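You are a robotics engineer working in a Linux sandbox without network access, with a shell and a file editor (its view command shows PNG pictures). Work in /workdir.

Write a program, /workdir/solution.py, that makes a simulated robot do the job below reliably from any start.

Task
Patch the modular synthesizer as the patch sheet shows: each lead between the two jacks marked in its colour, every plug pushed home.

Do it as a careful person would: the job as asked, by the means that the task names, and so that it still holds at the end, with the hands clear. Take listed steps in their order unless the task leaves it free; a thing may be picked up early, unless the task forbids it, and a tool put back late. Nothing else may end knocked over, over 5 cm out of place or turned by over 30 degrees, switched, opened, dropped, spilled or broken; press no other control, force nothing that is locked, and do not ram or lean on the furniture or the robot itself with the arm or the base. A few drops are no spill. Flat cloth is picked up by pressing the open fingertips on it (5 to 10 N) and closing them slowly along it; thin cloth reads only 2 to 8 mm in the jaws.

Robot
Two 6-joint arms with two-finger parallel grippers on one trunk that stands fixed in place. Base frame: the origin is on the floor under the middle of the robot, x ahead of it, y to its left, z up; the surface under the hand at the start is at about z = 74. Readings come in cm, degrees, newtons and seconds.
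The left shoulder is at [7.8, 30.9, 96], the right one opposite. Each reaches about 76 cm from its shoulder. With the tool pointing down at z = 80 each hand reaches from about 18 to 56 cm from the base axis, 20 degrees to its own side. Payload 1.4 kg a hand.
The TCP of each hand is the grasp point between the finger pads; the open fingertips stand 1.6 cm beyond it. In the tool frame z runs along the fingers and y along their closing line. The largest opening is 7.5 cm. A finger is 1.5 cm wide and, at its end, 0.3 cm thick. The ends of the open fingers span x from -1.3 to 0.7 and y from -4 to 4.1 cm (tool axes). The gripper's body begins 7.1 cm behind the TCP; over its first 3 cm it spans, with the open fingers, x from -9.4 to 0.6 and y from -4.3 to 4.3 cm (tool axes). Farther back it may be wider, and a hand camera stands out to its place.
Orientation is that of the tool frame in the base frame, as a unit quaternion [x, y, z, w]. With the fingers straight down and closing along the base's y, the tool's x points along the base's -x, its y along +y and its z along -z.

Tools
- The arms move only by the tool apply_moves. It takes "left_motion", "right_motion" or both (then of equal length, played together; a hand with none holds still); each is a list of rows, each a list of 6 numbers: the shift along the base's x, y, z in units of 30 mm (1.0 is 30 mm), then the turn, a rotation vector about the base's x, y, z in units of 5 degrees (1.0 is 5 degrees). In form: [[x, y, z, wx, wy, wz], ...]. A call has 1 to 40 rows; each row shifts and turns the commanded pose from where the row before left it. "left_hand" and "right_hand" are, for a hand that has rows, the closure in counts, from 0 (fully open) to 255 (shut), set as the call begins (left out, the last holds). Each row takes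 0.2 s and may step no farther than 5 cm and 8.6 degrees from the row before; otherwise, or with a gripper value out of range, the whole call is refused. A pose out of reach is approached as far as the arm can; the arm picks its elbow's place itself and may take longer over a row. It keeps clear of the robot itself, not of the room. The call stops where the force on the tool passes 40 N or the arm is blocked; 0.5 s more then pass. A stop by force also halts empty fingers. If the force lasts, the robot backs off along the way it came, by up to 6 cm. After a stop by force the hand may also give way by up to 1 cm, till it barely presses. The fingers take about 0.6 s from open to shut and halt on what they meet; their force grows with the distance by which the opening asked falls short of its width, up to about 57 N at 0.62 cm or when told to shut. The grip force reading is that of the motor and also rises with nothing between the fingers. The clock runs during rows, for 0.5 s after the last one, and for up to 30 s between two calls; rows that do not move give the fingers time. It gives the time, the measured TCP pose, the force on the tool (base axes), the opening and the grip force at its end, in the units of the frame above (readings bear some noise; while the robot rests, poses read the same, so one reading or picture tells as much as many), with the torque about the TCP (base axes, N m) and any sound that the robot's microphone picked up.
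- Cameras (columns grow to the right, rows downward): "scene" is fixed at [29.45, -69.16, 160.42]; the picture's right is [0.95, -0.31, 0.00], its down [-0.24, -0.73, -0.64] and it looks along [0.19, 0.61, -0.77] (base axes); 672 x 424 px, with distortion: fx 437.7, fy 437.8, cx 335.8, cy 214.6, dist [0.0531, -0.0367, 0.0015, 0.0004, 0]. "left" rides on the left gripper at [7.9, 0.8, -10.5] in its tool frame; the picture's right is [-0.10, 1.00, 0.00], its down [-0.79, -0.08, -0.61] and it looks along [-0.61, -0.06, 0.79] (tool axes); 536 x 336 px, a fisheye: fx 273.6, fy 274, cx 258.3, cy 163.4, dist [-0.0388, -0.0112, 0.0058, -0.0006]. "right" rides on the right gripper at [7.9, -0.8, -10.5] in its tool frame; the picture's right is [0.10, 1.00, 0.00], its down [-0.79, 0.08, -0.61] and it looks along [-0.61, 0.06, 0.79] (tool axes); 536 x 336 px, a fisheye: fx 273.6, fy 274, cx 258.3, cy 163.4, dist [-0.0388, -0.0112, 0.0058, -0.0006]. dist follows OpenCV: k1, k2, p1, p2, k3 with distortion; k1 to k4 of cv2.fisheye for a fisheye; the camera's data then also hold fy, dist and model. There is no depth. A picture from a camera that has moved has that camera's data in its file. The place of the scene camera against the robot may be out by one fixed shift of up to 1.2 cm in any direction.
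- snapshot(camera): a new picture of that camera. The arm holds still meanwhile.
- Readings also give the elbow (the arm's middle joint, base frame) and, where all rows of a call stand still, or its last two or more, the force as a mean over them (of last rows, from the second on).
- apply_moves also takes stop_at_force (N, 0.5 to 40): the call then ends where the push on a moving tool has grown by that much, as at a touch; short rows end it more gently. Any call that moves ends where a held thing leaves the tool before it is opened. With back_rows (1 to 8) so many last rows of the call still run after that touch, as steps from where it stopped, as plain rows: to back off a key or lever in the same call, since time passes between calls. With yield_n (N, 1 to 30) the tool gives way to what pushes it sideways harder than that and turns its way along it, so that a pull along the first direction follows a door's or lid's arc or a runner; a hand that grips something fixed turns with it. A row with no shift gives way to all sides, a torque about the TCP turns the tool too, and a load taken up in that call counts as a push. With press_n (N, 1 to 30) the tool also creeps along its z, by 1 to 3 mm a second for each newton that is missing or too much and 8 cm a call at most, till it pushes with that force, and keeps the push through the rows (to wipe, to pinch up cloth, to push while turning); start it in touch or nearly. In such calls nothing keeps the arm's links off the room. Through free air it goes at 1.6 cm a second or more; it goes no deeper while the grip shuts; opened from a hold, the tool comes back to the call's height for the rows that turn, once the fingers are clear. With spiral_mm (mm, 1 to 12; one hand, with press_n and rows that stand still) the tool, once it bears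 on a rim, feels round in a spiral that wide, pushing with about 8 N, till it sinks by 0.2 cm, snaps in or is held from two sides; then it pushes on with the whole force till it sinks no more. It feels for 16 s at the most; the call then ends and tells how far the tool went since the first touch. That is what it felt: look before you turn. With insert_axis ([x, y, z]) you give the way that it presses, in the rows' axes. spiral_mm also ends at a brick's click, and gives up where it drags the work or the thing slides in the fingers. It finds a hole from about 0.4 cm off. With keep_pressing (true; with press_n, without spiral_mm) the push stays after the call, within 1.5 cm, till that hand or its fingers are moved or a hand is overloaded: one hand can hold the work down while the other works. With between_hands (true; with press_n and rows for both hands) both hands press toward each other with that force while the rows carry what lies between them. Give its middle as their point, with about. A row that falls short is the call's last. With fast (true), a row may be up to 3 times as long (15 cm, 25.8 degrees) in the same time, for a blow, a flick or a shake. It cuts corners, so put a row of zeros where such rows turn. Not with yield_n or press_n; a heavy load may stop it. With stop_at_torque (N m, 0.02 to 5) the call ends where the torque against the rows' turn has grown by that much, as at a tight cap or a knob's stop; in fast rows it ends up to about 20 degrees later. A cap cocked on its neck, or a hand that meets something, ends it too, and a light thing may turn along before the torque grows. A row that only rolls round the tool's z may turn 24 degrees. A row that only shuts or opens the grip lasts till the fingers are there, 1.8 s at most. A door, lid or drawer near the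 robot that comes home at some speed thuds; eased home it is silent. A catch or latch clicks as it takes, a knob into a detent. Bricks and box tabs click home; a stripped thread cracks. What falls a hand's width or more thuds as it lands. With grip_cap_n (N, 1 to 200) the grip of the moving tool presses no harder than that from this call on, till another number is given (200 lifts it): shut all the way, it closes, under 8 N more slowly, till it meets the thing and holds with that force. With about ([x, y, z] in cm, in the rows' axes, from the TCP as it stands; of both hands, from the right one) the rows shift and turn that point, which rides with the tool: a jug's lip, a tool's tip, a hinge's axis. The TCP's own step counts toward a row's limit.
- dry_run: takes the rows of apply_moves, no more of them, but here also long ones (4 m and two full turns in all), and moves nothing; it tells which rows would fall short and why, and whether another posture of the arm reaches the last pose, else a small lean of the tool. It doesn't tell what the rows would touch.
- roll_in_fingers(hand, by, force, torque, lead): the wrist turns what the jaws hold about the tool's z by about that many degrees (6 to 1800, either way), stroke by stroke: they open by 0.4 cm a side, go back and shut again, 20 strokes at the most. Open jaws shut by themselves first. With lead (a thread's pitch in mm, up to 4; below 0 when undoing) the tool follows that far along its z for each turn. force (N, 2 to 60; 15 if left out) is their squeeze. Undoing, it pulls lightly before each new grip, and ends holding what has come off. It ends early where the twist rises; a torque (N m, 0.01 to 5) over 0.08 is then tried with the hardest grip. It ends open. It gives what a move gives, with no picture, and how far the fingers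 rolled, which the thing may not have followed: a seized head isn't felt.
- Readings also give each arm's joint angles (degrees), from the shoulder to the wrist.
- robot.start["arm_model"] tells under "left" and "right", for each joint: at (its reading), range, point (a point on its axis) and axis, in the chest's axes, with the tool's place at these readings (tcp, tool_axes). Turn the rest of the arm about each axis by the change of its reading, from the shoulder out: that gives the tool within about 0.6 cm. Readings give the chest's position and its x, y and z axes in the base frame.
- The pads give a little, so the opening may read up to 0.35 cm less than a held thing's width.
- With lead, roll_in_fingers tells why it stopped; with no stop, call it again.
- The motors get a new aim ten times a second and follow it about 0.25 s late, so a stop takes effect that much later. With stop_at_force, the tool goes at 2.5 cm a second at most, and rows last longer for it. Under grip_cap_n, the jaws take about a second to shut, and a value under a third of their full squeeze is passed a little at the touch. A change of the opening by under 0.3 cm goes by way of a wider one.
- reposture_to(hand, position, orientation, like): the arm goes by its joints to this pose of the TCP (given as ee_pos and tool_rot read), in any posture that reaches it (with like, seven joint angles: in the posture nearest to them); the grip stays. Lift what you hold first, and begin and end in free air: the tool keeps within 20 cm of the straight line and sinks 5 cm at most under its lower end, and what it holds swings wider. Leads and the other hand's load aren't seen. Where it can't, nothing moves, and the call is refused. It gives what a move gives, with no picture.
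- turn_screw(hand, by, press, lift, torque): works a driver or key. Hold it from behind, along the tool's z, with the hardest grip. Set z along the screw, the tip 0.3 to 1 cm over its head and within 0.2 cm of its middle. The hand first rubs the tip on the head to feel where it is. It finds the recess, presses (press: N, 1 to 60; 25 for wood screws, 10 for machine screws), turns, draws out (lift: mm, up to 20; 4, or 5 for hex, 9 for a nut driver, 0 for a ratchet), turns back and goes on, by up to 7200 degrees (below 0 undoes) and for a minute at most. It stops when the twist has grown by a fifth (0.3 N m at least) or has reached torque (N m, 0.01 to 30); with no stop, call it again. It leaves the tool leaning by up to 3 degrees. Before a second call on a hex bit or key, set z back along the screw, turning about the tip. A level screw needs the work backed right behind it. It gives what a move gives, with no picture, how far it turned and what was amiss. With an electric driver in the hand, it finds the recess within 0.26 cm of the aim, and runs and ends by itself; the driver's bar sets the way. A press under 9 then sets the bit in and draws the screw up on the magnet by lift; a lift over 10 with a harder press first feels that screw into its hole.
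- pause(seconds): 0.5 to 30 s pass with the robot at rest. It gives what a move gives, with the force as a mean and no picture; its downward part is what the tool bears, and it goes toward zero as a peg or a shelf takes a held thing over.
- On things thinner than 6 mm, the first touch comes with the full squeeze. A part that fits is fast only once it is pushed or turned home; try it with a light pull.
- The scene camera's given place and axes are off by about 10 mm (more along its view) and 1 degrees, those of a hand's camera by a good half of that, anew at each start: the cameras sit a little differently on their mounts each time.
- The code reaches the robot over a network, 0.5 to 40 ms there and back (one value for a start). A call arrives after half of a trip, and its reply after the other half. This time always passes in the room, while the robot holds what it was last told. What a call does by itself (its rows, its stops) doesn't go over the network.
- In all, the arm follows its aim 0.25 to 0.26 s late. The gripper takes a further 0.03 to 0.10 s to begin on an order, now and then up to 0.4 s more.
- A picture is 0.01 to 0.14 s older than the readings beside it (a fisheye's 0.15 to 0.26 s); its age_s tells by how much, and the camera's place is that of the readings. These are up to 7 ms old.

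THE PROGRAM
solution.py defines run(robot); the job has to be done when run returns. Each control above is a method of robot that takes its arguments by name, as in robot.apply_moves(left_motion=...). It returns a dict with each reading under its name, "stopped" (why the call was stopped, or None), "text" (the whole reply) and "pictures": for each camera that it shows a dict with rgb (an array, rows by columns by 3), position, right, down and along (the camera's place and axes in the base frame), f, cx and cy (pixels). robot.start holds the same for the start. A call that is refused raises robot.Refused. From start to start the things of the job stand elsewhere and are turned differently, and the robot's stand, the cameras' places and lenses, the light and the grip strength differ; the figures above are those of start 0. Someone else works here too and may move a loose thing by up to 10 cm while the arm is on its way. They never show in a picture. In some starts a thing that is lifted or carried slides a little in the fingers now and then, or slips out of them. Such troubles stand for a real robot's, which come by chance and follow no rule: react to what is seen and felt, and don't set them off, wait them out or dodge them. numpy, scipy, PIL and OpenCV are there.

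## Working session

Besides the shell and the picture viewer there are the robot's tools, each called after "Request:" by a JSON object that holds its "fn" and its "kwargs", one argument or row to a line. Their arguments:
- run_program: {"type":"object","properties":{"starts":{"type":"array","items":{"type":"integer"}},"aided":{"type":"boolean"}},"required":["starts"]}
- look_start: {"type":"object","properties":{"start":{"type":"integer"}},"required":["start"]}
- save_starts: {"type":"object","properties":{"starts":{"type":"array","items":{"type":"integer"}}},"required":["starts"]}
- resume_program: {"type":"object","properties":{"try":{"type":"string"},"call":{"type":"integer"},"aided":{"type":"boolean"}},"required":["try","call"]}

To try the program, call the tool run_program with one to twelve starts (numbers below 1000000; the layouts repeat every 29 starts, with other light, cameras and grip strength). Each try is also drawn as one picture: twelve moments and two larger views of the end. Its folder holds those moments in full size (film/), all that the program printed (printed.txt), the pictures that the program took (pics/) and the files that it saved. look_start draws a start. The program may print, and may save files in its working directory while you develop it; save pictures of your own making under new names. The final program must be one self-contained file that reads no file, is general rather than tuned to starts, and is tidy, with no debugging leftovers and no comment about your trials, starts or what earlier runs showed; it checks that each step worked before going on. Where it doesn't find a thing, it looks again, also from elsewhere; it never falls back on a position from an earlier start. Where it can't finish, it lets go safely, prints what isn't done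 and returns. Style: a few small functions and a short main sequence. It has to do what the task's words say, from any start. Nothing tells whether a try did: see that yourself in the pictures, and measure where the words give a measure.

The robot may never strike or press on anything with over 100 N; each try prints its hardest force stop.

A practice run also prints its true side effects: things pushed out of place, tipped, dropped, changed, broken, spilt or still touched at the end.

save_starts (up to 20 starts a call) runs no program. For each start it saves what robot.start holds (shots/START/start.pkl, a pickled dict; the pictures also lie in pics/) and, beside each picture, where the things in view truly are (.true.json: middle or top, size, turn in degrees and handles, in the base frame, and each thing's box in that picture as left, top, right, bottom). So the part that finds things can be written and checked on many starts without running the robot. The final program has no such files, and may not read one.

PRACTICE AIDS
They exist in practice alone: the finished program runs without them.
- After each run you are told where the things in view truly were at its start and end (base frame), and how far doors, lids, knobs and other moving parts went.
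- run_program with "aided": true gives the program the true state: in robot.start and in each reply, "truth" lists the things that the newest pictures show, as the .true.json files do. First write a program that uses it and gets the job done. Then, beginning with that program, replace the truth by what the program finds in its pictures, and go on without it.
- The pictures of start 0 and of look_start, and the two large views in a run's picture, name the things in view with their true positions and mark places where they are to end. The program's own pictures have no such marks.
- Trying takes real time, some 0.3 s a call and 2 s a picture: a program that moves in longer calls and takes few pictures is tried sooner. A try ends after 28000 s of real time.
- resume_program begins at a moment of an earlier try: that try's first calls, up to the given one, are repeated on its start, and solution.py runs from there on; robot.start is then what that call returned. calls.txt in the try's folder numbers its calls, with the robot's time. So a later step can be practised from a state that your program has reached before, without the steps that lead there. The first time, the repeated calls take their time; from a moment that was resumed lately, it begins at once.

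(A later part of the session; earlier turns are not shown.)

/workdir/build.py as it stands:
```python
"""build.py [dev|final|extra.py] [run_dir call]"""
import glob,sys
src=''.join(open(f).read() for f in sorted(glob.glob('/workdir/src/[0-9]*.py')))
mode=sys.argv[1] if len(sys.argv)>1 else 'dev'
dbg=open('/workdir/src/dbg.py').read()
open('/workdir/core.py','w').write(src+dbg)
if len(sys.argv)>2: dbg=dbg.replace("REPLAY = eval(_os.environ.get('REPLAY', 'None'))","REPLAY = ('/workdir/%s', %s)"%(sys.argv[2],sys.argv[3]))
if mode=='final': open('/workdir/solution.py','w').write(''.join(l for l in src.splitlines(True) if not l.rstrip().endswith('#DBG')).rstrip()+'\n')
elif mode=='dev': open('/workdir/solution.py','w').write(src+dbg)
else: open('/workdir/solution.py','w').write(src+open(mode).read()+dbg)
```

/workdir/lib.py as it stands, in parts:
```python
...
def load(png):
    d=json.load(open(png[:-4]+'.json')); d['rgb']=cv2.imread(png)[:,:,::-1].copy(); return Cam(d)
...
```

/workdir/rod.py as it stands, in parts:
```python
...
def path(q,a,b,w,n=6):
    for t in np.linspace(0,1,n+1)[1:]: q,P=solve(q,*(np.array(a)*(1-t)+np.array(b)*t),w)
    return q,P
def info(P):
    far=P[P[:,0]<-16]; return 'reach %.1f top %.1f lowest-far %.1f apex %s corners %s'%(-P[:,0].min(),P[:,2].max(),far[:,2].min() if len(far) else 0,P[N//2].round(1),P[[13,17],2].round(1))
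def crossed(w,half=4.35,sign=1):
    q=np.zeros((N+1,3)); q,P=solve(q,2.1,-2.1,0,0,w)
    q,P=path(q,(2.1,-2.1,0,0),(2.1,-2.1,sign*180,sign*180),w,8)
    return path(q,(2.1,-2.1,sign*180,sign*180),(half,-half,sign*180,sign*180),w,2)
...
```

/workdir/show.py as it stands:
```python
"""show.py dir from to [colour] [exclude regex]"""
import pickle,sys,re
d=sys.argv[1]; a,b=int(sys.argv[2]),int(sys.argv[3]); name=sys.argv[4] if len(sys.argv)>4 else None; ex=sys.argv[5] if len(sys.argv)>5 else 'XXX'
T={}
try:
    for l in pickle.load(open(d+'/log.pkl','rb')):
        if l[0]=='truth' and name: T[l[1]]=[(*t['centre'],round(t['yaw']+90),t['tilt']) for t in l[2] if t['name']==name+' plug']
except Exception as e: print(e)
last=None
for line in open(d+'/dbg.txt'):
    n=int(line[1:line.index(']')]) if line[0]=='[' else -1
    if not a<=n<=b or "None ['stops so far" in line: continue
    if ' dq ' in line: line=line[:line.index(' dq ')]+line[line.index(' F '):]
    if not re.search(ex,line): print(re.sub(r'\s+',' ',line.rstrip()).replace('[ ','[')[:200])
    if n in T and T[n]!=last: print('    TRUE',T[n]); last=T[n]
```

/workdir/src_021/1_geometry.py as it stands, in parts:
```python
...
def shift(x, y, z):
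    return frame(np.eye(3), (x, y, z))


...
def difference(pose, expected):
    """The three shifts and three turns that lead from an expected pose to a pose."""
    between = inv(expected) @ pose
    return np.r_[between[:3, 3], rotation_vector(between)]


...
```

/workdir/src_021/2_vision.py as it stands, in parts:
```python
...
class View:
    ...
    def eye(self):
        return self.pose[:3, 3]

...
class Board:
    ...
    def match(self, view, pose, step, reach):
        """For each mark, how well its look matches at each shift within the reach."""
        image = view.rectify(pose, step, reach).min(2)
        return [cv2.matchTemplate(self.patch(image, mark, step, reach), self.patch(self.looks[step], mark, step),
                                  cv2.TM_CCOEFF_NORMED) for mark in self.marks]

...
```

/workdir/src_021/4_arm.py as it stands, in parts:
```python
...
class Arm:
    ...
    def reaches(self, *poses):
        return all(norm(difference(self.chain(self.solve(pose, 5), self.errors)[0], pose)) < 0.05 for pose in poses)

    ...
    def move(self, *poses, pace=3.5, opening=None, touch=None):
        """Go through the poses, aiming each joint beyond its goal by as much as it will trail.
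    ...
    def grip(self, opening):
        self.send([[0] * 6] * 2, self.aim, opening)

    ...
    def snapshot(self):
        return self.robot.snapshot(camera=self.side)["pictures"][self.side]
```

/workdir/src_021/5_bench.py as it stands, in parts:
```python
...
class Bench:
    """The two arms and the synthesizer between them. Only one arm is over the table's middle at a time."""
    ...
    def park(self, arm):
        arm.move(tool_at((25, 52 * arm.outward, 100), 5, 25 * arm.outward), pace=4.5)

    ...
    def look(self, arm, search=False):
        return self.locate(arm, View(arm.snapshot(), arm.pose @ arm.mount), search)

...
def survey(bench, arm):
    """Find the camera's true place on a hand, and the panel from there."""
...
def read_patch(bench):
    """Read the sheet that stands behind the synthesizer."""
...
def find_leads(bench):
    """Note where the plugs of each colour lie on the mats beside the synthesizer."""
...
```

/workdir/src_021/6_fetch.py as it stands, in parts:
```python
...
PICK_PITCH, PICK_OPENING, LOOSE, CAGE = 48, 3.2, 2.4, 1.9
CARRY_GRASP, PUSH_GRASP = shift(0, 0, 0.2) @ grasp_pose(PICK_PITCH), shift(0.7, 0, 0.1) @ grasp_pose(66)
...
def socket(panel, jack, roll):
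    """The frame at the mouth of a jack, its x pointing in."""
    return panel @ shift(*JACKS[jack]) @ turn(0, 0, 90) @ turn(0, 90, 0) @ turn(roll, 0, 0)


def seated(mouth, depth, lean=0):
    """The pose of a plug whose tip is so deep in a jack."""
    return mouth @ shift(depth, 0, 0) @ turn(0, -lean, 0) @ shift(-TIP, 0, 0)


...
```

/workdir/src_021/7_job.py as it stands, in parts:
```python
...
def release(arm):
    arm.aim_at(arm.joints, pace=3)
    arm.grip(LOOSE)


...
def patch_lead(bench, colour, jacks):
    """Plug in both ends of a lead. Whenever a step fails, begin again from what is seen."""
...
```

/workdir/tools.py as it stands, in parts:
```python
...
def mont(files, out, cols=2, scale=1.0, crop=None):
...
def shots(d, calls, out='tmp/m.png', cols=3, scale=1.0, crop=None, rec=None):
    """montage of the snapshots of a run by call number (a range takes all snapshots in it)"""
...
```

```bash
cd /workdir && cat > rod2.py <<'E'
from rod import *
w=.00063
q0,P=path(np.zeros((N+1,3)),(2.1,-2.1,0,0),(4.35,-4.35,0,0),w,2); qc,_=crossed(w)
for name,q,c in (('open',q0,0),('cross',qc,180)):
    for d1,d2 in ((0,0),(45,-45),(-45,45),(90,-90),(-90,90),(90,0),(-90,0),(0,90),(0,-90),(60,60),(-60,-60),(135,-135),(-135,135),(180,-180),(-180,180),(180,0),(-180,0)):
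        _,P=path(q,(4.35,-4.35,c,c),(4.35,-4.35,c+d1,c+d2),w,max(1,max(abs(d1),abs(d2))//45)); print(name,d1,d2,info(P),flush=True)
E
time OMP_NUM_THREADS=1 python3 rod2.py
```

```text
open 0 0 reach 22.8 top 87.2 lowest-far 84.9 apex [-22.8   0.2  84.9] corners [85.4 85.3]
open 45 -45 reach 22.7 top 87.1 lowest-far 84.4 apex [-22.7   0.1  84.4] corners [84.9 84.9]
open -45 45 reach 22.8 top 87.2 lowest-far 85.3 apex [-22.8   0.2  85.3] corners [85.8 85.7]
open 90 -90 reach 22.6 top 87.0 lowest-far 83.8 apex [-22.6   0.1  83.8] corners [84.3 84.3]
open -90 90 reach 22.8 top 87.3 lowest-far 85.7 apex [-22.8   0.2  85.7] corners [86.2 86.1]
open 90 0 reach 22.6 top 87.4 lowest-far 83.7 apex [-22.6  -1.   84.4] corners [83.7 86. ]
open -90 0 reach 22.7 top 87.7 lowest-far 84.7 apex [-22.7   1.1  85.5] corners [87.  84.7]
open 0 90 reach 22.8 top 87.6 lowest-far 84.8 apex [-22.8  -0.8  85.5] corners [84.8 87. ]
open 0 -90 reach 22.6 top 87.5 lowest-far 83.7 apex [-22.6   1.3  84.4] corners [86.  83.7]
open 60 60 reach 22.6 top 87.7 lowest-far 84.0 apex [-22.6  -1.2  85. ] corners [84.  86.9]
open -60 -60 reach 22.6 top 87.8 lowest-far 84.0 apex [-22.6   1.6  85. ] corners [86.9 84. ]
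open 135 -135 reach 22.5 top 86.9 lowest-far 83.2 apex [-22.5   0.1  83.2] corners [83.7 83.7]
open -135 135 reach 22.9 top 87.3 lowest-far 86.0 apex [-22.9   0.2  86. ] corners [86.5 86.4]
open 180 -180 reach 22.4 top 86.8 lowest-far 82.4 apex [-22.4   0.1  82.4] corners [82.9 83. ]
open -180 180 reach 22.9 top 87.2 lowest-far 86.2 apex [-22.9   0.2  86.2] corners [86.7 86.5]
open 180 0 reach 22.1 top 87.4 lowest-far 82.1 apex [-22.1  -1.8  83.3] corners [82.1 85.8]
open -180 0 reach 22.6 top 88.6 lowest-far 84.8 apex [-22.6   1.5  86.5] corners [88.6 84.8]
cross 0 0 reach 22.0 top 87.4 lowest-far 85.2 apex [-22.   -0.4  85.3] corners [85.4 86. ]
cross 45 -45 reach 21.7 top 87.1 lowest-far 83.6 apex [-21.7  -0.5  83.6] corners [84.1 84.7]
cross -45 45 reach 22.1 top 87.7 lowest-far 86.7 apex [-22.1   0.5  87. ] corners [87.3 86.7]
cross 90 -90 reach 21.1 top 86.9 lowest-far 82.1 apex [-21.1  -0.6  82.1] corners [83.  83.4]
cross -90 90 reach 22.0 top 88.8 lowest-far 87.8 apex [-22.    0.3  88.8] corners [88.6 88.1]
cross 90 0 reach 21.9 top 87.6 lowest-far 82.9 apex [-21.9   2.   83.9] corners [86.3 82.9]
cross -90 0 reach 22.3 top 88.6 lowest-far 84.8 apex [-22.3  -1.5  86.5] corners [84.8 88.6]
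cross 0 90 reach 22.3 top 88.6 lowest-far 84.7 apex [-22.3   1.8  86.4] corners [88.5 84.7]
cross 0 -90 reach 21.9 top 87.5 lowest-far 83.0 apex [-21.9  -1.6  83.9] corners [83.  86.2]
cross 60 60 reach 22.2 top 88.1 lowest-far 83.6 apex [-22.2   2.2  85.2] corners [87.6 83.6]
cross -60 -60 reach 22.3 top 88.1 lowest-far 83.7 apex [-22.3  -1.8  85.2] corners [83.7 87.6]
cross 135 -135 reach 20.4 top 86.8 lowest-far 80.6 apex [-20.4  -0.6  80.6] corners [81.8 82.2]
cross -135 135 reach 21.6 top 90.7 lowest-far 88.8 apex [-21.6   0.1  90.7] corners [90.1 89.6]
cross 180 -180 reach 19.6 top 86.7 lowest-far 79.2 apex [-19.6  -0.6  79.2] corners [80.6 81. ]
cross -180 180 reach 20.9 top 92.6 lowest-far 89.8 apex [-20.9  -0.2  92.6] corners [91.5 91.1]
cross 180 0 reach 22.1 top 87.5 lowest-far 82.2 apex [-22.1   2.1  83.3] corners [85.9 82.2]
cross -180 0 reach 22.6 top 88.7 lowest-far 84.9 apex [-22.6  -1.2  86.6] corners [84.9 88.7]
real	0m14.474s
user	0m12.438s
sys	0m2.018s
```

```bash
cd /workdir
cat > x6.py <<'E'

def run(robot):
    bench = Bench(robot)
    survey(bench, bench.left)
    patch = read_patch(bench)
    survey(bench, bench.right)
    find_leads(bench)
    patch_lead(bench, "yellow", patch["yellow"])
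    arm = bench.left
    for rnd in range(2):
      for jack, sign in ((4, -1), (2, 1)):
        pose = lambda roll, back=np.eye(4): seated(socket(bench.panel, jack, roll), 3.1) @ back @ PUSH_GRASP
        a, b = -22 * sign, 23 * sign
        dbg("X reach", [r for r in range(-60, 61, 15) if arm.reaches(pose(r))])
        arm.move(pose(a, shift(-7, 0, 4)), pose(a, shift(-3, 0, 2.5)), pace=2.5, opening=LOOSE)
        dbg("X view", v=bench.look(arm))
        for k in range(2 - rnd):
            arm.move(*([pose(0)] if k else []), pose(a), pace=1.5)
            dbg("X view", v=bench.look(arm))
            arm.grip(0)
            arm.move(pose(0), pose(b), pace=1.5, touch=1.5)
            dbg("X twisted", arm.width, difference(arm.pose @ inv(PUSH_GRASP), seated(socket(bench.panel, jack, b), 3.1)), arm.force, v=bench.look(arm))
            release(arm)
        arm.move(pose(b, shift(-2, 0, 2)), pose(b, shift(-10, 0, 4)), pace=2.5)
      bench.park(arm)
      robot.snapshot(camera="scene")
E
python3 build.py x6.py runs/021_start32 68
```

```text
(no output)
```

Request:
{"fn": "resume_program", "kwargs": {
  "try": "021_start32",
  "call": 68,
  "aided": true
}}

```text
start 32: the program ran to its end; ended at 228 s after 58 calls; force stops 0; side effects: sy keys knob was changed; picture: runs/022_start32/film.png
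truly, at the start (base frame, cm): red patch lead middle [26.5, 59.0, 75.2]; red plug middle [41.1, 61.1, 75.6], turned -90.0 degrees; red plug middle [41.1, 56.9, 75.6], turned -90.0 degrees; blue patch lead middle [27.9, -4.2, 75.2]; blue plug middle [41.9, 0.5, 75.6], turned -80.0 degrees; blue plug middle [42.6, -3.7, 75.6], turned -80.0 degrees; yellow patch lead middle [26.5, 50.6, 75.2]; yellow plug middle [41.1, 52.7, 75.6], turned -90.0 degrees; yellow plug middle [41.1, 48.5, 75.6], turned -90.0 degrees; green patch lead middle [26.5, 67.4, 75.2]; green plug middle [41.1, 69.5, 75.6], turned -90.0 degrees; green plug middle [41.1, 65.3, 75.6], turned -90.0 degrees; purple patch lead middle [30.9, -20.7, 75.2]; purple plug middle [44.9, -16.1, 75.6], turned -80.0 degrees; purple plug middle [45.6, -20.2, 75.6], turned -80.0 degrees; orange patch lead middle [29.4, -12.5, 75.2]
truly, at the end (base frame, cm): red patch lead middle [26.5, 59.0, 75.2]; red plug middle [41.1, 61.1, 75.6], turned -90.0 degrees; red plug middle [41.1, 56.9, 75.6], turned -90.0 degrees; blue patch lead middle [27.9, -4.2, 75.2]; blue plug middle [41.9, 0.5, 75.6], turned -80.0 degrees; blue plug middle [42.6, -3.7, 75.6], turned -80.0 degrees; yellow patch lead middle [30.7, 27.5, 92.7]; yellow plug middle [33.7, 23.1, 80.7], turned 92.0 degrees; yellow plug middle [32.9, 31.8, 80.7], turned 129.0 degrees; green patch lead middle [26.5, 67.4, 75.2]; green plug middle [41.1, 69.5, 75.6], turned -90.0 degrees; green plug middle [41.1, 65.3, 75.6], turned -90.0 degrees; purple patch lead middle [30.9, -20.7, 75.2]; purple plug middle [44.9, -16.1, 75.6], turned -80.0 degrees; purple plug middle [45.6, -20.2, 75.6], turned -80.0 degrees; orange patch lead middle [29.4, -12.5, 75.2]
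real time 140 s, cpu 12 s
```

```bash
cd /workdir && python3 - <<'E'
import pickle
last=None
for l in pickle.load(open('runs/022_start32/log.pkl','rb')):
    if l[0]=='truth' and l[1]>=66:
        s=str([(t['centre'],t['yaw']) for t in l[2] if t['name']=='yellow plug']+[(t['centre'],[c for c in t['corners']],t['top_z']) for t in l[2] if t['name']=='yellow patch lead'])
        if s!=last and 'top' not in s: print(l[1],s.replace(' ',''))
        last=s
E
grep -E "X |!!" runs/022_start32/dbg.txt | cut -c1-150 | tail -22 | grep -v view
```

```text
66 [([33.7,23.1,80.7],-47.0),([32.9,31.8,80.7],-90.0),([21.8,26.5,86.1],[[13.0,24.4,86.4],[31.5,22.9,83.7],[30.7,31.6,83.7],[12.8,26.9,85.9]],86.9)]
67 [([33.7,23.1,80.7],-47.0),([32.9,31.8,80.7],-90.0),([21.8,26.5,86.1],[[13.1,24.3,86.4],[31.6,22.9,83.7],[30.7,31.6,83.7],[12.8,26.9,85.9]],86.9)]
69 [([33.7,23.1,80.7],-47.0),([32.9,31.8,80.7],-90.0),([21.8,26.5,86.1],[[13.1,24.3,86.4],[31.6,22.9,83.7],[30.8,31.6,83.7],[12.8,26.8,85.9]],86.9)]
73 [([33.7,23.1,80.7],-47.0),([32.9,31.8,80.7],-90.0),([21.8,26.5,86.1],[[13.1,24.3,86.4],[31.6,22.9,83.7],[30.8,31.6,83.7],[12.8,26.9,85.9]],86.9)]
74 [([33.7,23.1,80.7],3.0),([32.9,31.8,80.7],-90.0),([21.8,26.3,86.2],[[13.1,24.4,87.1],[31.6,22.9,83.7],[30.8,31.6,83.7],[12.9,26.8,86.1]],87.2)]
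80 [([33.7,23.2,80.7],2.0),([32.9,31.8,80.7],-90.0),([21.9,26.3,86.3],[[13.1,24.4,87.2],[31.6,23.0,83.7],[30.8,31.6,83.7],[12.9,26.7,86.2]],87.3)]
81 [([33.7,23.1,80.7],53.0),([32.9,31.8,80.7],-90.0),([22.0,26.1,86.7],[[13.4,24.5,88.6],[31.6,22.9,83.7],[30.7,31.6,83.7],[12.7,26.3,87.5]],88.6)]
84 [([33.7,23.1,80.7],53.0),([32.9,31.8,80.7],-90.0),([22.0,26.1,86.7],[[13.4,24.5,88.5],[31.6,22.9,83.7],[30.8,31.6,83.7],[12.7,26.3,87.4]],88.6)]
91 [([33.7,23.1,80.7],53.0),([32.9,31.8,80.7],-131.0),([22.4,26.5,88.4],[[14.8,24.7,92.4],[31.6,22.9,83.8],[30.7,31.6,83.7],[14.1,27.1,91.7]],92.5)]
97 [([33.7,23.1,80.7],53.0),([32.9,31.8,80.7],-130.0),([22.4,26.5,88.3],[[14.8,24.7,92.3],[31.6,22.9,83.8],[30.7,31.7,83.7],[14.0,27.1,91.5]],92.4)]
98 [([33.7,23.1,80.7],53.0),([32.9,31.8,80.7],178.0),([24.1,27.0,90.9],[[19.2,25.0,97.3],[31.6,22.9,83.8],[30.8,31.7,83.8],[18.7,28.2,97.3]],98.3)]
107 [([33.7,23.1,80.7],53.0),([32.9,31.8,80.7],178.0),([24.0,27.0,90.9],[[19.2,25.0,97.3],[31.6,22.9,83.8],[30.8,31.7,83.8],[18.7,28.2,97.3]],98.3)]
109 [([33.7,23.1,80.7],53.0),([32.9,31.8,80.7],178.0),([24.0,26.9,90.9],[[19.2,25.0,97.3],[31.6,22.9,83.7],[30.8,31.7,83.8],[18.7,28.2,97.3]],98.3)]
110 [([33.7,23.1,80.7],92.0),([32.9,31.8,80.7],178.0),([25.7,27.2,92.1],[[23.6,25.7,98.0],[31.6,22.9,83.8],[30.8,31.7,83.7],[22.5,29.0,99.1]],100.7)]
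112 [([33.7,23.1,80.7],92.0),([32.9,31.8,80.7],178.0),([25.7,27.2,92.1],[[23.5,25.7,98.0],[31.6,22.9,83.8],[30.8,31.7,83.7],[22.4,29.0,99.1]],100.6)]
113 [([33.7,23.1,80.7],92.0),([32.9,31.8,80.7],178.0),([25.7,27.2,92.1],[[23.5,25.7,98.0],[31.6,22.9,83.8],[30.8,31.6,83.7],[22.4,29.0,99.1]],100.6)]
120 [([33.7,23.1,80.7],92.0),([32.9,31.8,80.7],129.0),([28.0,27.1,92.9],[[27.4,23.7,90.5],[31.6,22.9,83.8],[30.8,31.6,83.8],[27.0,30.3,91.3]],101.3)]
123 [([33.7,23.1,80.7],92.0),([32.9,31.8,80.7],129.0),([28.0,27.1,92.9],[[27.4,23.7,90.6],[31.6,22.9,83.8],[30.8,31.6,83.8],[27.0,30.3,91.3]],101.3)]
124 [([33.7,23.1,80.7],92.0),([32.9,31.8,80.7],129.0),([27.3,27.1,92.9],[[27.3,23.8,90.5],[31.6,22.9,83.8],[30.8,31.6,83.8],[26.5,29.9,91.6]],101.7)]
125 [([33.7,23.1,80.7],92.0),([32.9,31.8,80.7],129.0),([30.7,27.5,92.7],[[29.1,23.3,88.9],[31.6,22.9,83.8],[35.0,29.4,99.0],[28.8,31.3,88.4]],99.2)]
[36]   !! apply_moves None ['heard: snap']
[65]   !! apply_moves None ['heard: snap']
[68] X reach [-60, -45, -30, -15, 0, 15, 30, 45, 60]
[75] X twisted 1.29 [ 0.08 -0.1   0.03  0.44 -0.11 -0.56] [ 6.2 -2.5 -1.1]
[82] X twisted 1.29 [-0.02 -0.06  0.05  0.4  -0.08  0.06] [ 4.6 -0.7 -1.1]
[85] X reach [-60, -45, -30, -15, 0, 15, 30, 45, 60]
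[92] X twisted 1.29 [-0.11  0.06 -0.05  0.02  0.15  0.41] [0.1 1.4 3.9]
[99] X twisted 1.27 [ 0.03  0.01 -0.2   0.03  0.36  0.2 ] [-0.3  1.4  2.3]
[104] X reach [-60, -45, -30, -15, 0, 15, 30, 45, 60]
[111] X twisted 1.31 [-0.06 -0.13 -0.    0.14  0.17 -0.39] [ 5.2 -0.7  1. ]
[114] X reach [-60, -45, -30, -15, 0, 15, 30, 45, 60]
[121] X twisted 1.34 [-0.03  0.07  0.04 -0.02  0.06  0.48] [ 0.5 -0.2  5.3]
```

View /workdir/runs/022_start32/film.png

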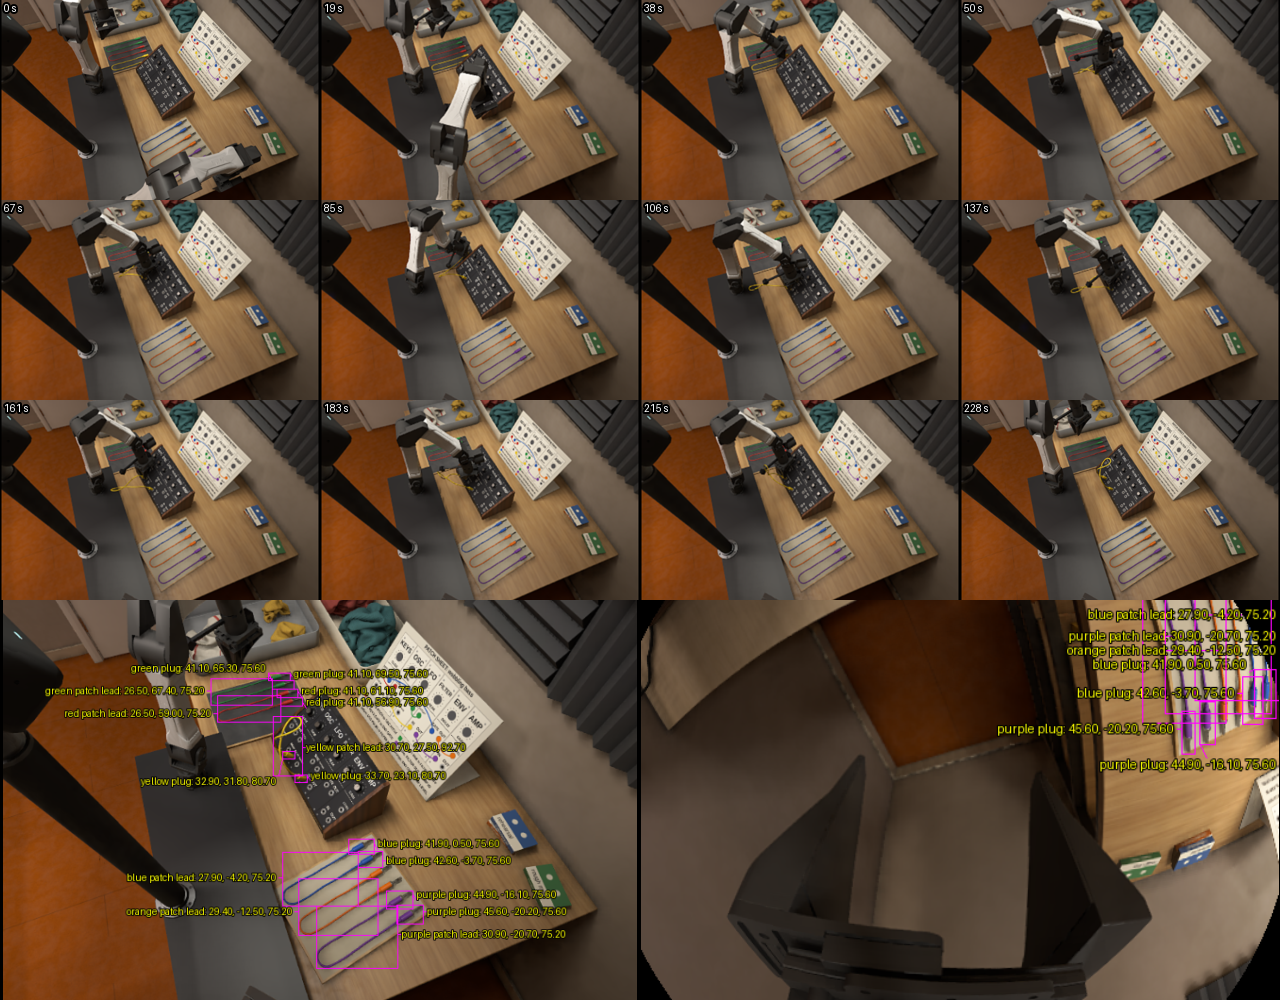

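```bash
cd /workdir
cat > summ.py <<'E'
"""summ.py dirs: one line per plug"""
import sys,re
for d in sys.argv[1:]:
    print(d); cur=[]
    for l in open(d+'/dbg.txt'):
        m=re.match(r'\[(\d+)\] +(\S+) ?(.*)',l)
        if not m: continue
        n,k,r=m.groups(); v=[float(x) for x in re.findall(r'-?\d+\.?\d*',r)]
        if k=='plan' and not r.rstrip().endswith('[]'):
            o=min(eval(r[r.index('[('):])); cur.append('[%s] (%.0f,%.0f,h%.0f) %s r%d p%d'%(n,v[0],v[1],v[3],o[1][0].upper(),o[3],o[4])); first=True
        elif k=='relay': cur.append('RELAY '+' '.join(r.split()[:2]))
        elif k=='plug' and v[0]<.75: cur.append('share%.2f'%v[0])
        elif k=='held':
            if first: cur.append('a%.1f z%.1f p%.0f'%(v[2],v[4],v[5])); first=False
            if v[0]<.62: cur.append('s%.1f'%v[0])
            if 'False' in r: cur.append('NOPANEL')
            if v[-3]>-.4: cur.append('d%.1f'%v[-3])
        elif k=='try': cur.append('T'+r.strip())
        elif k=='stir': cur.append('~')
        elif k=='regrip': cur.append('|')
        elif k=='push' and 'True' in r: cur.append('%dN'%v[0])
        elif k=='!!' and 'heard: snap' not in r: cur.append('!!'+r[:110])
        elif k=='twist': cur.append('twist')
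        elif k in('HOME','TROUBLE','CHECK'): print('  ',k if k!='HOME' else '',r.strip(),' '.join(cur).replace('~ ','~')); cur=[]
E
python3 summ.py runs/021_start{29,30,32,33}
```

```text
runs/021_start29
    yellow 2 [15] (6,23,h0) L r0 p-10 a0.6 z1.1 p49 T2 d1.0 | 20N
    yellow 4 [45] (5,27,h-3) L r-5 p0 RELAY left 0 a1.5 z1.0 p49 T6 d0.9 | | 16N
    purple 6 [90] (9,-41,h3) R r0 p0 a1.1 z0.9 p49 T4 d1.0 | 24N
    purple 5 [120] (0,-37,h-49) R r0 p0 a-0.6 z0.9 p52 T0 s0.6 s0.5 d1.2 | 16N
    blue 13 [147] (7,-24,h3) R r5 p0 a1.2 z0.9 p50 T0 d0.0 ~~~~~d0.9 | 20N
    blue 9 [183] (-1,-24,h-3) L r-5 p-5 RELAY right 0 [196] (0,-23,h-34) R r35 p20 a1.1 z1.3 p48 T6 d1.0 | 16N
    red 8 [227] (5,32,h1) L r0 p0 a0.5 z0.9 p49 T0 d-0.0 ~~~d1.0 | 20N
    red 10 [262] (-2,29,h38) L r-5 p0 a0.6 z1.0 p48 T0 d1.1 | 16N
    orange 15 [290] (8,-32,h2) R r0 p0 a1.1 z0.9 p50 T0 d1.1 | 20N
    orange 14 [320] (5,-32,h-36) R r0 p0 a1.2 z0.9 p49 T0 d1.0 | 20N
    green 11 [352] (4,40,h1) L r-15 p0 a0.4 z0.9 p49 T0 d1.1 | 16N
    green 12 [380] (2,28,h52) L r-15 p0 a1.0 z1.0 p49 T0 d1.1 | 20N
runs/021_start30
    yellow 2 [15] (6,23,h-2) L r0 p-5 a0.5 z1.0 p49 T0 d1.1 | 20N
    yellow 4 [43] (5,26,h25) L r0 p0 a0.3 z1.0 p50 T0 d1.0 | 20N
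    purple 6 [75] (10,-41,h-0) R r10 p0 a0.9 z0.9 p49 T4 d0.0 ~d0.9 | | 16N
    purple 5 [116] (4,-37,h-41) L r0 p0 a0.7 z1.0 p48 T4 d0.9 | 28N
    blue 13 [149] (10,-24,h-0) L r-10 p0 a1.6 z1.0 p50 T2 d-0.1 d0.8 | 24N
    blue 9 [181] (5,-24,h-26) L r-35 p20 a1.3 z1.4 p50 T0 d1.0 | 20N
    red 8 [209] (6,32,h-2) L r-50 p0 a0.5 z1.0 p49 T0 d1.0 | 20N
    red 10 [238] (-1,27,h40) L r-15 p0 a0.8 z1.1 p48 T0 d0.9 | 16N
    orange 15 [264] (10,-32,h-1) R r15 p0 a1.1 z0.9 p50 T0 d0.9 | 20N
    orange 14 [292] (-0,-28,h-37) L r-15 p0 a1.2 z1.0 p48 T4 d-0.2 ~~~~~~~~d0.8 | 20N
    green 11 [332] (7,40,h-2) L r-5 p0 a0.8 z1.0 p49 T0 d1.0 | 16N
    green 12 [359] (1,29,h58) L r-10 p0 a0.3 z1.3 p47 T0 d2.0 d2.8 | 24N
runs/021_start32
    yellow 2 [15] (6,23,h0) L r0 p-5 a0.5 z1.0 p49 T0 d1.2 | 20N
    yellow 4 [41] (8,28,h30) L r0 p0 a0.5 z0.9 p50 T0 d1.2 | 20N
    purple 6 [71] (4,-42,h10) R r10 p0 a1.1 z0.9 p49 T4 d1.0 | 16N
    purple 5 [96] (-3,-38,h-50) L r0 p0 a0.8 z0.9 p50 T2 d0.2 ~d0.9 | 24N
    blue 13 [129] (3,-25,h12) L r0 p0 a1.1 z0.9 p49 T0 d1.1 | 20N
    blue 9 [158] (3,-26,h-33) L r0 p5 a1.3 z1.0 p50 T0 d1.1 | 20N
    red 8 [190] (7,32,h-0) L r0 p0 a0.3 z0.9 p49 T0 d0.9 | 20N
    red 10 [217] (8,36,h38) L r0 p0 a0.2 z0.9 p49 T0 d1.0 | 20N
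    orange 15 [246] (4,-33,h9) L r0 p0 a1.2 z0.9 p50 T0 d1.0 | 20N
    orange 14 [275] (-2,-30,h-39) L r0 p0 a1.1 z0.9 p49 T0 d1.0 | 16N
    green 11 [305] (8,40,h-0) L r0 p0 a0.6 z0.9 p49 T0 d1.1 | 16N
    green 12 [331] (6,28,h6) L r0 p0 RELAY left 0 a0.7 z1.1 p49 T0 s0.6 d1.9 d2.2 T0 d1.7 s0.5 d2.2 | 20N
runs/021_start33
    yellow 2 [15] (7,23,h1) L r0 p-10 a0.5 z1.1 p50 T0 d1.0 | 20N
    yellow 4 [44] (3,25,h27) L r0 p-10 a0.5 z1.2 p49 T2 d-0.1 ~~~~~~~~d0.9 | 20N
    purple 6 [82] (11,-41,h1) R r0 p0 a1.1 z1.0 p49 T4 d0.9 | 24N
    purple 5 [113] (5,-37,h-33) R r15 p0 a0.3 z1.3 p50 T0 d0.9 | 16N
    blue 13 [142] (10,-24,h1) R r20 p0 a0.6 z1.1 p47 T4 d0.3 ~~~~~~~d1.1 | | 16N
    blue 9 [185] (3,-24,h1) L r0 p0 RELAY right 0 [198] (3,-24,h1) L r0 p0 RELAY right 0 [211] (3,-24,h1) L r0 p0 RELAY right 0 [226] (1,-24,h-28) L r0 p15 a0.9 z1.2 p48 T0 d1.0 | 20N
    red 8 [256] (7,31,h1) L r0 p0 a0.2 z1.0 p48 T0 d1.2 | 20N
    red 10 [285] (8,36,h31) L r0 p0 a-0.1 z0.9 p48 T0 d1.1 | 20N
    orange 15 [312] (11,-32,h1) R r10 p0 a0.5 z1.2 p46 T0 d1.8 d1.7 | | 16N
    orange 14 [355] (-2,-27,h-38) L r-10 p0 a0.8 z0.9 p49 T0 d1.0 | 20N
    green 11 [383] (6,40,h-0) L r0 p0 a0.6 z0.9 p49 T0 d1.0 | 20N
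    green 12 [409] (0,28,h58) L r0 p-5 share0.60 a0.3 z1.0 p51 s0.6 T0 s0.6 d0.1 ~d0.8 | | 16N
```

```bash
cd /workdir && python3 show.py runs/021_start30 364 382 green "errors|marks|trim|move" | cut -c1-150; echo; python3 show.py runs/021_start32 348 376 green "errors|marks|trim|move"| cut -c1-150; python3 - <<'E'
import re,glob,collections
R=collections.defaultdict(list)
for d in sorted(glob.glob('runs/021_start*')):
    cur=None
    for l in open(d+'/dbg.txt'):
        if ' regrip ' in l:
            if cur: R[cur[0]].append(('FAIL',cur[1],cur[2]))
            cur=[l.split()[-1],d[-2:]+l[:l.index(']')+1],l[l.index('regrip')+7:l.index('variant')]]
        if ' push ' in l and 'True' in l: R[cur[0]].append(int(l.split()[2])); cur=None
for k,v in R.items(): print(k,v)
E
```

```text
    TRUE [(44.3, 51.4, 75.6, 56, 90), (44.4, 22.0, 83.4, -1, 35)]
    TRUE [(44.6, 51.2, 75.6, 54, 90), (44.4, 22.0, 83.4, -1, 35)]
    TRUE [(38.7, 19.3, 91.8, 29, 35), (44.4, 22.0, 83.4, -1, 35)]
[368] held 0.79 True 1.31 [0.33 0.06 1.3 ] [46.57 0.91] tip [-5.17 0.05 0.2 ]
[368] try 0
    TRUE [(41.2, 19.1, 88.4, 29, 33), (44.4, 22.0, 83.4, -1, 35)]
[370] held 0.65 True 1.31 [0.84 0.03 1.21] [46.97 0.67] tip [-1.46 -0.17 0.19]
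    TRUE [(41.4, 19.1, 88.5, 29, 34), (44.4, 22.0, 83.4, -1, 35)]
    TRUE [(40.9, 19.3, 88.7, 30, 32), (44.4, 22.0, 83.4, -1, 35)]
    TRUE [(43.0, 19.2, 85.6, 29, 32), (44.4, 22.0, 83.4, -1, 35)]
[374] held 0.67 True 1.31 [0.67 0.03 1.29] [45.76 0.61] tip [2.05 0.02 0. ]
    TRUE [(43.2, 19.2, 85.2, 29, 32), (44.4, 22.0, 83.4, -1, 35)]
[376] held 0.83 True 1.31 [0.3 0.07 1.32] [46.33 1.2 ] tip [2.82 0.04 -0.11]
    TRUE [(43.0, 19.1, 85.0, 12, 37), (44.4, 22.0, 83.4, -1, 36)]
[380] regrip [0.11 0.17 0.02 0.02 0.39 0.02] variant 1
[382] push 12 False [1.06 0.17 0.11 -0.41 -0.13 0.49] [-11.3 3.2 7.2] 1.32
    TRUE [(43.5, 19.1, 84.3, 13, 37), (44.4, 22.0, 83.4, -1, 36)]

    TRUE [(34.3, 23.5, 88.3, 42, 34), (37.1, 26.4, 83.5, 4, 35)]
[349] held 0.57 True 1.32 [0.4 0.09 1.21] [48.74 -0.39] tip [-0.81 0.2 0.11]
    TRUE [(34.4, 23.5, 88.3, 42, 35), (37.1, 26.4, 83.5, 4, 35)]
    TRUE [(34.4, 23.3, 88.3, 42, 34), (37.1, 26.4, 83.5, 4, 35)]
    TRUE [(34.3, 23.3, 88.3, 42, 34), (37.1, 26.4, 83.5, 4, 35)]
    TRUE [(35.9, 23.4, 86.1, 43, 34), (37.1, 26.4, 83.5, 4, 35)]
[354] held 0.77 True 1.32 [0.73 0.16 1.29] [45.96 -0.43] tip [1.89 -0.14 0.33]
    TRUE [(36.2, 23.4, 86.1, 43, 34), (37.1, 26.4, 83.5, 4, 35)]
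[356] held 0.82 True 1.32 [0.61 0.15 1.31] [45.82 -0.14] tip [2.19 -0.15 0.47]
    TRUE [(33.1, 23.3, 90.5, 43, 33), (37.1, 26.4, 83.5, 4, 35)]
[358] held 0.72 True 1.32 [0.75 0.13 1.28] [46.17 0.23] tip [-3.33 0.19 0.5 ]
[358] try 0
    TRUE [(34.3, 23.0, 88.5, 43, 31), (37.1, 26.4, 83.5, 4, 35)]
[360] held 0.64 True 1.32 [0.68 0.13 1.24] [47.44 -0.17] tip [-0.94 -0.31 -0.06]
    TRUE [(34.5, 23.1, 88.5, 43, 31), (37.1, 26.4, 83.5, 4, 35)]
    TRUE [(34.4, 23.3, 88.5, 43, 31), (37.1, 26.4, 83.5, 4, 35)]
    TRUE [(35.9, 23.4, 86.3, 43, 31), (37.1, 26.4, 83.5, 4, 35)]
[364] held 0.85 True 1.32 [0.75 0.14 1.29] [45.78 0.35] tip [1.71 -0.04 0.14]
    TRUE [(36.2, 23.3, 85.8, 43, 31), (37.1, 26.4, 83.5, 4, 35)]
[366] held 0.48 True 1.34 [0.65 0.05 1.15] [48.7 -0.25] tip [2.24 -0.09 0.01]
    TRUE [(36.2, 23.4, 85.0, 21, 37), (37.1, 26.4, 83.5, 4, 36)]
[370] regrip [0.01 0.2 -0.35 0.05 0.91 0.35] variant 1
[372] push 12 False [0.96 0.05 -0.34 -0.27 0.36 0.22] [-9.4 -0.4 8. ] 1.32
    TRUE [(36.7, 23.4, 84.3, 23, 37), (37.1, 26.4, 83.5, 4, 36)]
[373] push 16 False [1.86 0.09 -0.24 -0.19 0.87 0.31] [-11.3 -1.6 9.1] 1.32
    TRUE [(37.2, 23.5, 83.6, 23, 36), (37.1, 26.4, 83.5, 4, 36)]
    TRUE [(37.4, 23.5, 83.3, 23, 36), (37.1, 26.4, 83.5, 4, 36)]
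[374] push 20 True [2.31 0.08 -0.24 -0.2 0.77 0.3 ] [-14.5 -0.3 17.3] 1.32
0 [20, 24, 20, 20, 20, 16, 20, ('FAIL', '30[98]', '[ 0.56 -0.28 -0.27 -0.04  0.73 -0.43] '), 16, 24, 20, 20, 16, 20, 16, 20, 20, 20, 16, 20, 24, ('FAIL', '33[167]', '[ 0.26 -0.19 -0.28 -0.3   0.68 -0.59] '), 16, 20, ('FAIL', '33[335]', '[ 0.11 -0.2  -0.18 -0.16  0.75 -0.53] '), 16, 20]
1 [('FAIL', '29[71]', '[ 0.17  0.12 -0.15 -0.11  0.34  0.31] '), 16, 16, 16, 16, 20, 20, 20, 28, 20, 16, 20, 24, 20, 24, 20, 20, 16, 20, 20, 16, 20, 20, 20, ('FAIL', '33[433]', '[ 0.13  0.25 -0.03 -0.1   0.43  0.5 ] '), 16]
```

```bash
cd /workdir && python3 show.py runs/021_start30 359 367 green "errors|marks|trim" | cut -c1-150; python3 show.py runs/021_start32 331 347 green "errors|marks|trim" | cut -c1-150; python3 -c "
from tools import *
import cv2
shots('runs/021_start30',[361,363,368,374,340,342],cols=6,scale=1.3,crop=(180,0,360,230),out='tmp/a.png')
shots('runs/021_start32',range(333,355),cols=7,scale=1.15,crop=(180,0,360,230),out='tmp/b.png')
mont([cv2.imread('tmp/a.png'),cv2.imread('tmp/b.png')],'tmp/m.png',1)"
```

```text
    TRUE [(44.5, 51.5, 75.6, 56, 89), (44.4, 22.0, 83.4, -1, 36)]
[359] spot green 1.00 [43.52 51.49 75.6 ] 60.00
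[359] spot green 0.65 [39.77 45.19 75.6 ] -120.00
[359] lookout green left 2
[359] plan [0.99 28.86 75.58] 57.75 [(260, 'left', 12, -10, 0)]
[360] move left 17 [39.3 44.69 85.36] err [-0.2 -0.34 -0.22] [-0.24 0.46 0.16] F [0.6 1.7 4. ] w 3.17
    TRUE [(44.5, 51.4, 75.6, 56, 89), (44.4, 22.0, 83.4, -1, 35)]
    TRUE [(44.5, 51.3, 75.6, 56, 90), (44.4, 22.0, 83.4, -1, 35)]
[361] plug 0.95 [43.42 50.95 74.99] [-0. 2.12 0. ] 57.45
[362] move left 5 [42.24 48.83 80.33] err [-0.11 -0.44 -0.15] [-0.43 0.14 -0.21] F [1. -1.3 4. ] w 3.17
    TRUE [(44.5, 51.3, 75.6, 56, 89), (44.4, 22.0, 83.4, -1, 35)]
    TRUE [(44.5, 51.3, 75.6, 56, 90), (44.4, 22.0, 83.4, -1, 35)]
[363] plug 0.77 [43.14 51.27 75.27] [0.01 1.94 -0. ] 57.39
[364] move left 8 [43.47 51.28 76.81] err [0.41 0.14 0.75] [1.16 -1.42 0.15] F [-0.6 -0.6 5.1] w 3.17
    TRUE [(44.3, 51.4, 75.6, 56, 90), (44.4, 22.0, 83.4, -1, 35)]
[365] move left 4 [43.8 51.47 76.73] err [0.74 0.33 0.98] [1.13 -1.39 0.12] F [-5.9 -2.8 7.7] w 1.96
    TRUE [(44.6, 51.2, 75.6, 54, 90), (44.4, 22.0, 83.4, -1, 35)]
[367] move left 34 [39.67 20.11 92.83] err [0.27 0.12 0.01] [-0.07 -0.58 0.21] F [-7.9 1.5 -1.8] w 1.31
    TRUE [(38.7, 19.3, 91.8, 29, 35), (44.4, 22.0, 83.4, -1, 35)]
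    TRUE [(36.9, 56.0, 75.7, 56, 82), (37.1, 26.4, 83.5, 4, 36)]
[331] spot green 1.00 [36.16 55.05 75.6 ] 60.00
[331] spot green 0.63 [32.56 48.6 75.6 ] -120.00
[331] spot green 0.62 [22.36 28.2 75.6 ] -80.00
[331] lookout green left 3
[331] plan [4.31 29.08 75.59] 59.16 []
[331] plan [3.05 27.66 75.6 ] 5.58 []
[331] plan [6.05 27.66 75.6 ] 5.58 [(240, 'left', 12, 0, 0)]
[331] relay left 0 [37.24 52.39 75.6 ] 5.58 grasp [0. 0. 0.]
[332] move left 16 [35.52 53.62 85.35] err [0.15 -0. -0.24] [0.05 0.17 -0.17] F [0.1 1.6 2.9] w 3.17
[333] plug 0.97 [35.41 54.01 75.21] [-0.13 4.56 0.01] 55.89
[334] move left 4 [35.44 54.12 80.8 ] err [0.03 0.11 0.09] [0.03 -0.25 0.2 ] F [1.2 -1.4 2.7] w 3.17
[335] plug 0.97 [35.2 53.98 75.7 ] [-0.14 6.84 0.01] 55.72
[336] move left 8 [35.92 54.92 76.82] err [0.12 0.07 0.32] [0.32 -0.13 -0.13] F [1.2 0.3 5.2] w 3.17
[337] move left 3 [35.79 55.02 76.75] err [-0.01 0.17 0.55] [0.47 0.15 -0.13] F [2.3 0.7 6.5] w 1.88
[339] move left 27 [38.37 52.4 76.74] err [0.09 -0.08 0.34] [-0.34 -0.11 0.11] F [2.7 1.8 5.5] w 1.29
    TRUE [(39.8, 52.8, 75.7, 7, 82), (37.1, 26.4, 83.5, 4, 36)]
    TRUE [(39.3, 52.8, 75.7, 24, 82), (37.1, 26.4, 83.5, 4, 36)]
[341] laid
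[342] move left 34 [38.07 52.88 76.79] err [0.48 0.46 0.4 ] [0.85 -1.12 0.03] F [0.5 -0.4 7. ] w 1.94
    TRUE [(38.9, 53.1, 75.7, 30, 85), (37.1, 26.4, 83.5, 4, 36)]
[343] caged
[344] move left 3 [38.09 52.92 76.77] err [0.51 0.5 0.68] [1. -1.19 -0.04] F [-0.7 -1.4 6.9] w 1.94
    TRUE [(38.9, 53.1, 75.7, 30, 85), (37.1, 26.4, 83.5, 4, 35)]
[346] move left 31 [31.83 22.81 92.43] err [-0.07 0.2 -0.4 ] [0.21 0.22 -0.4 ] F [-3.2 -0.3 0.5] w 1.32
    TRUE [(31.4, 23.0, 91.9, 42, 33), (37.1, 26.4, 83.5, 4, 35)]
[347] held 0.68 True 1.32 [0.68 0.09 1.15] [49.3 -0.25] tip [-5.49 -0.01 -0.4 ]
[347] try 0
```

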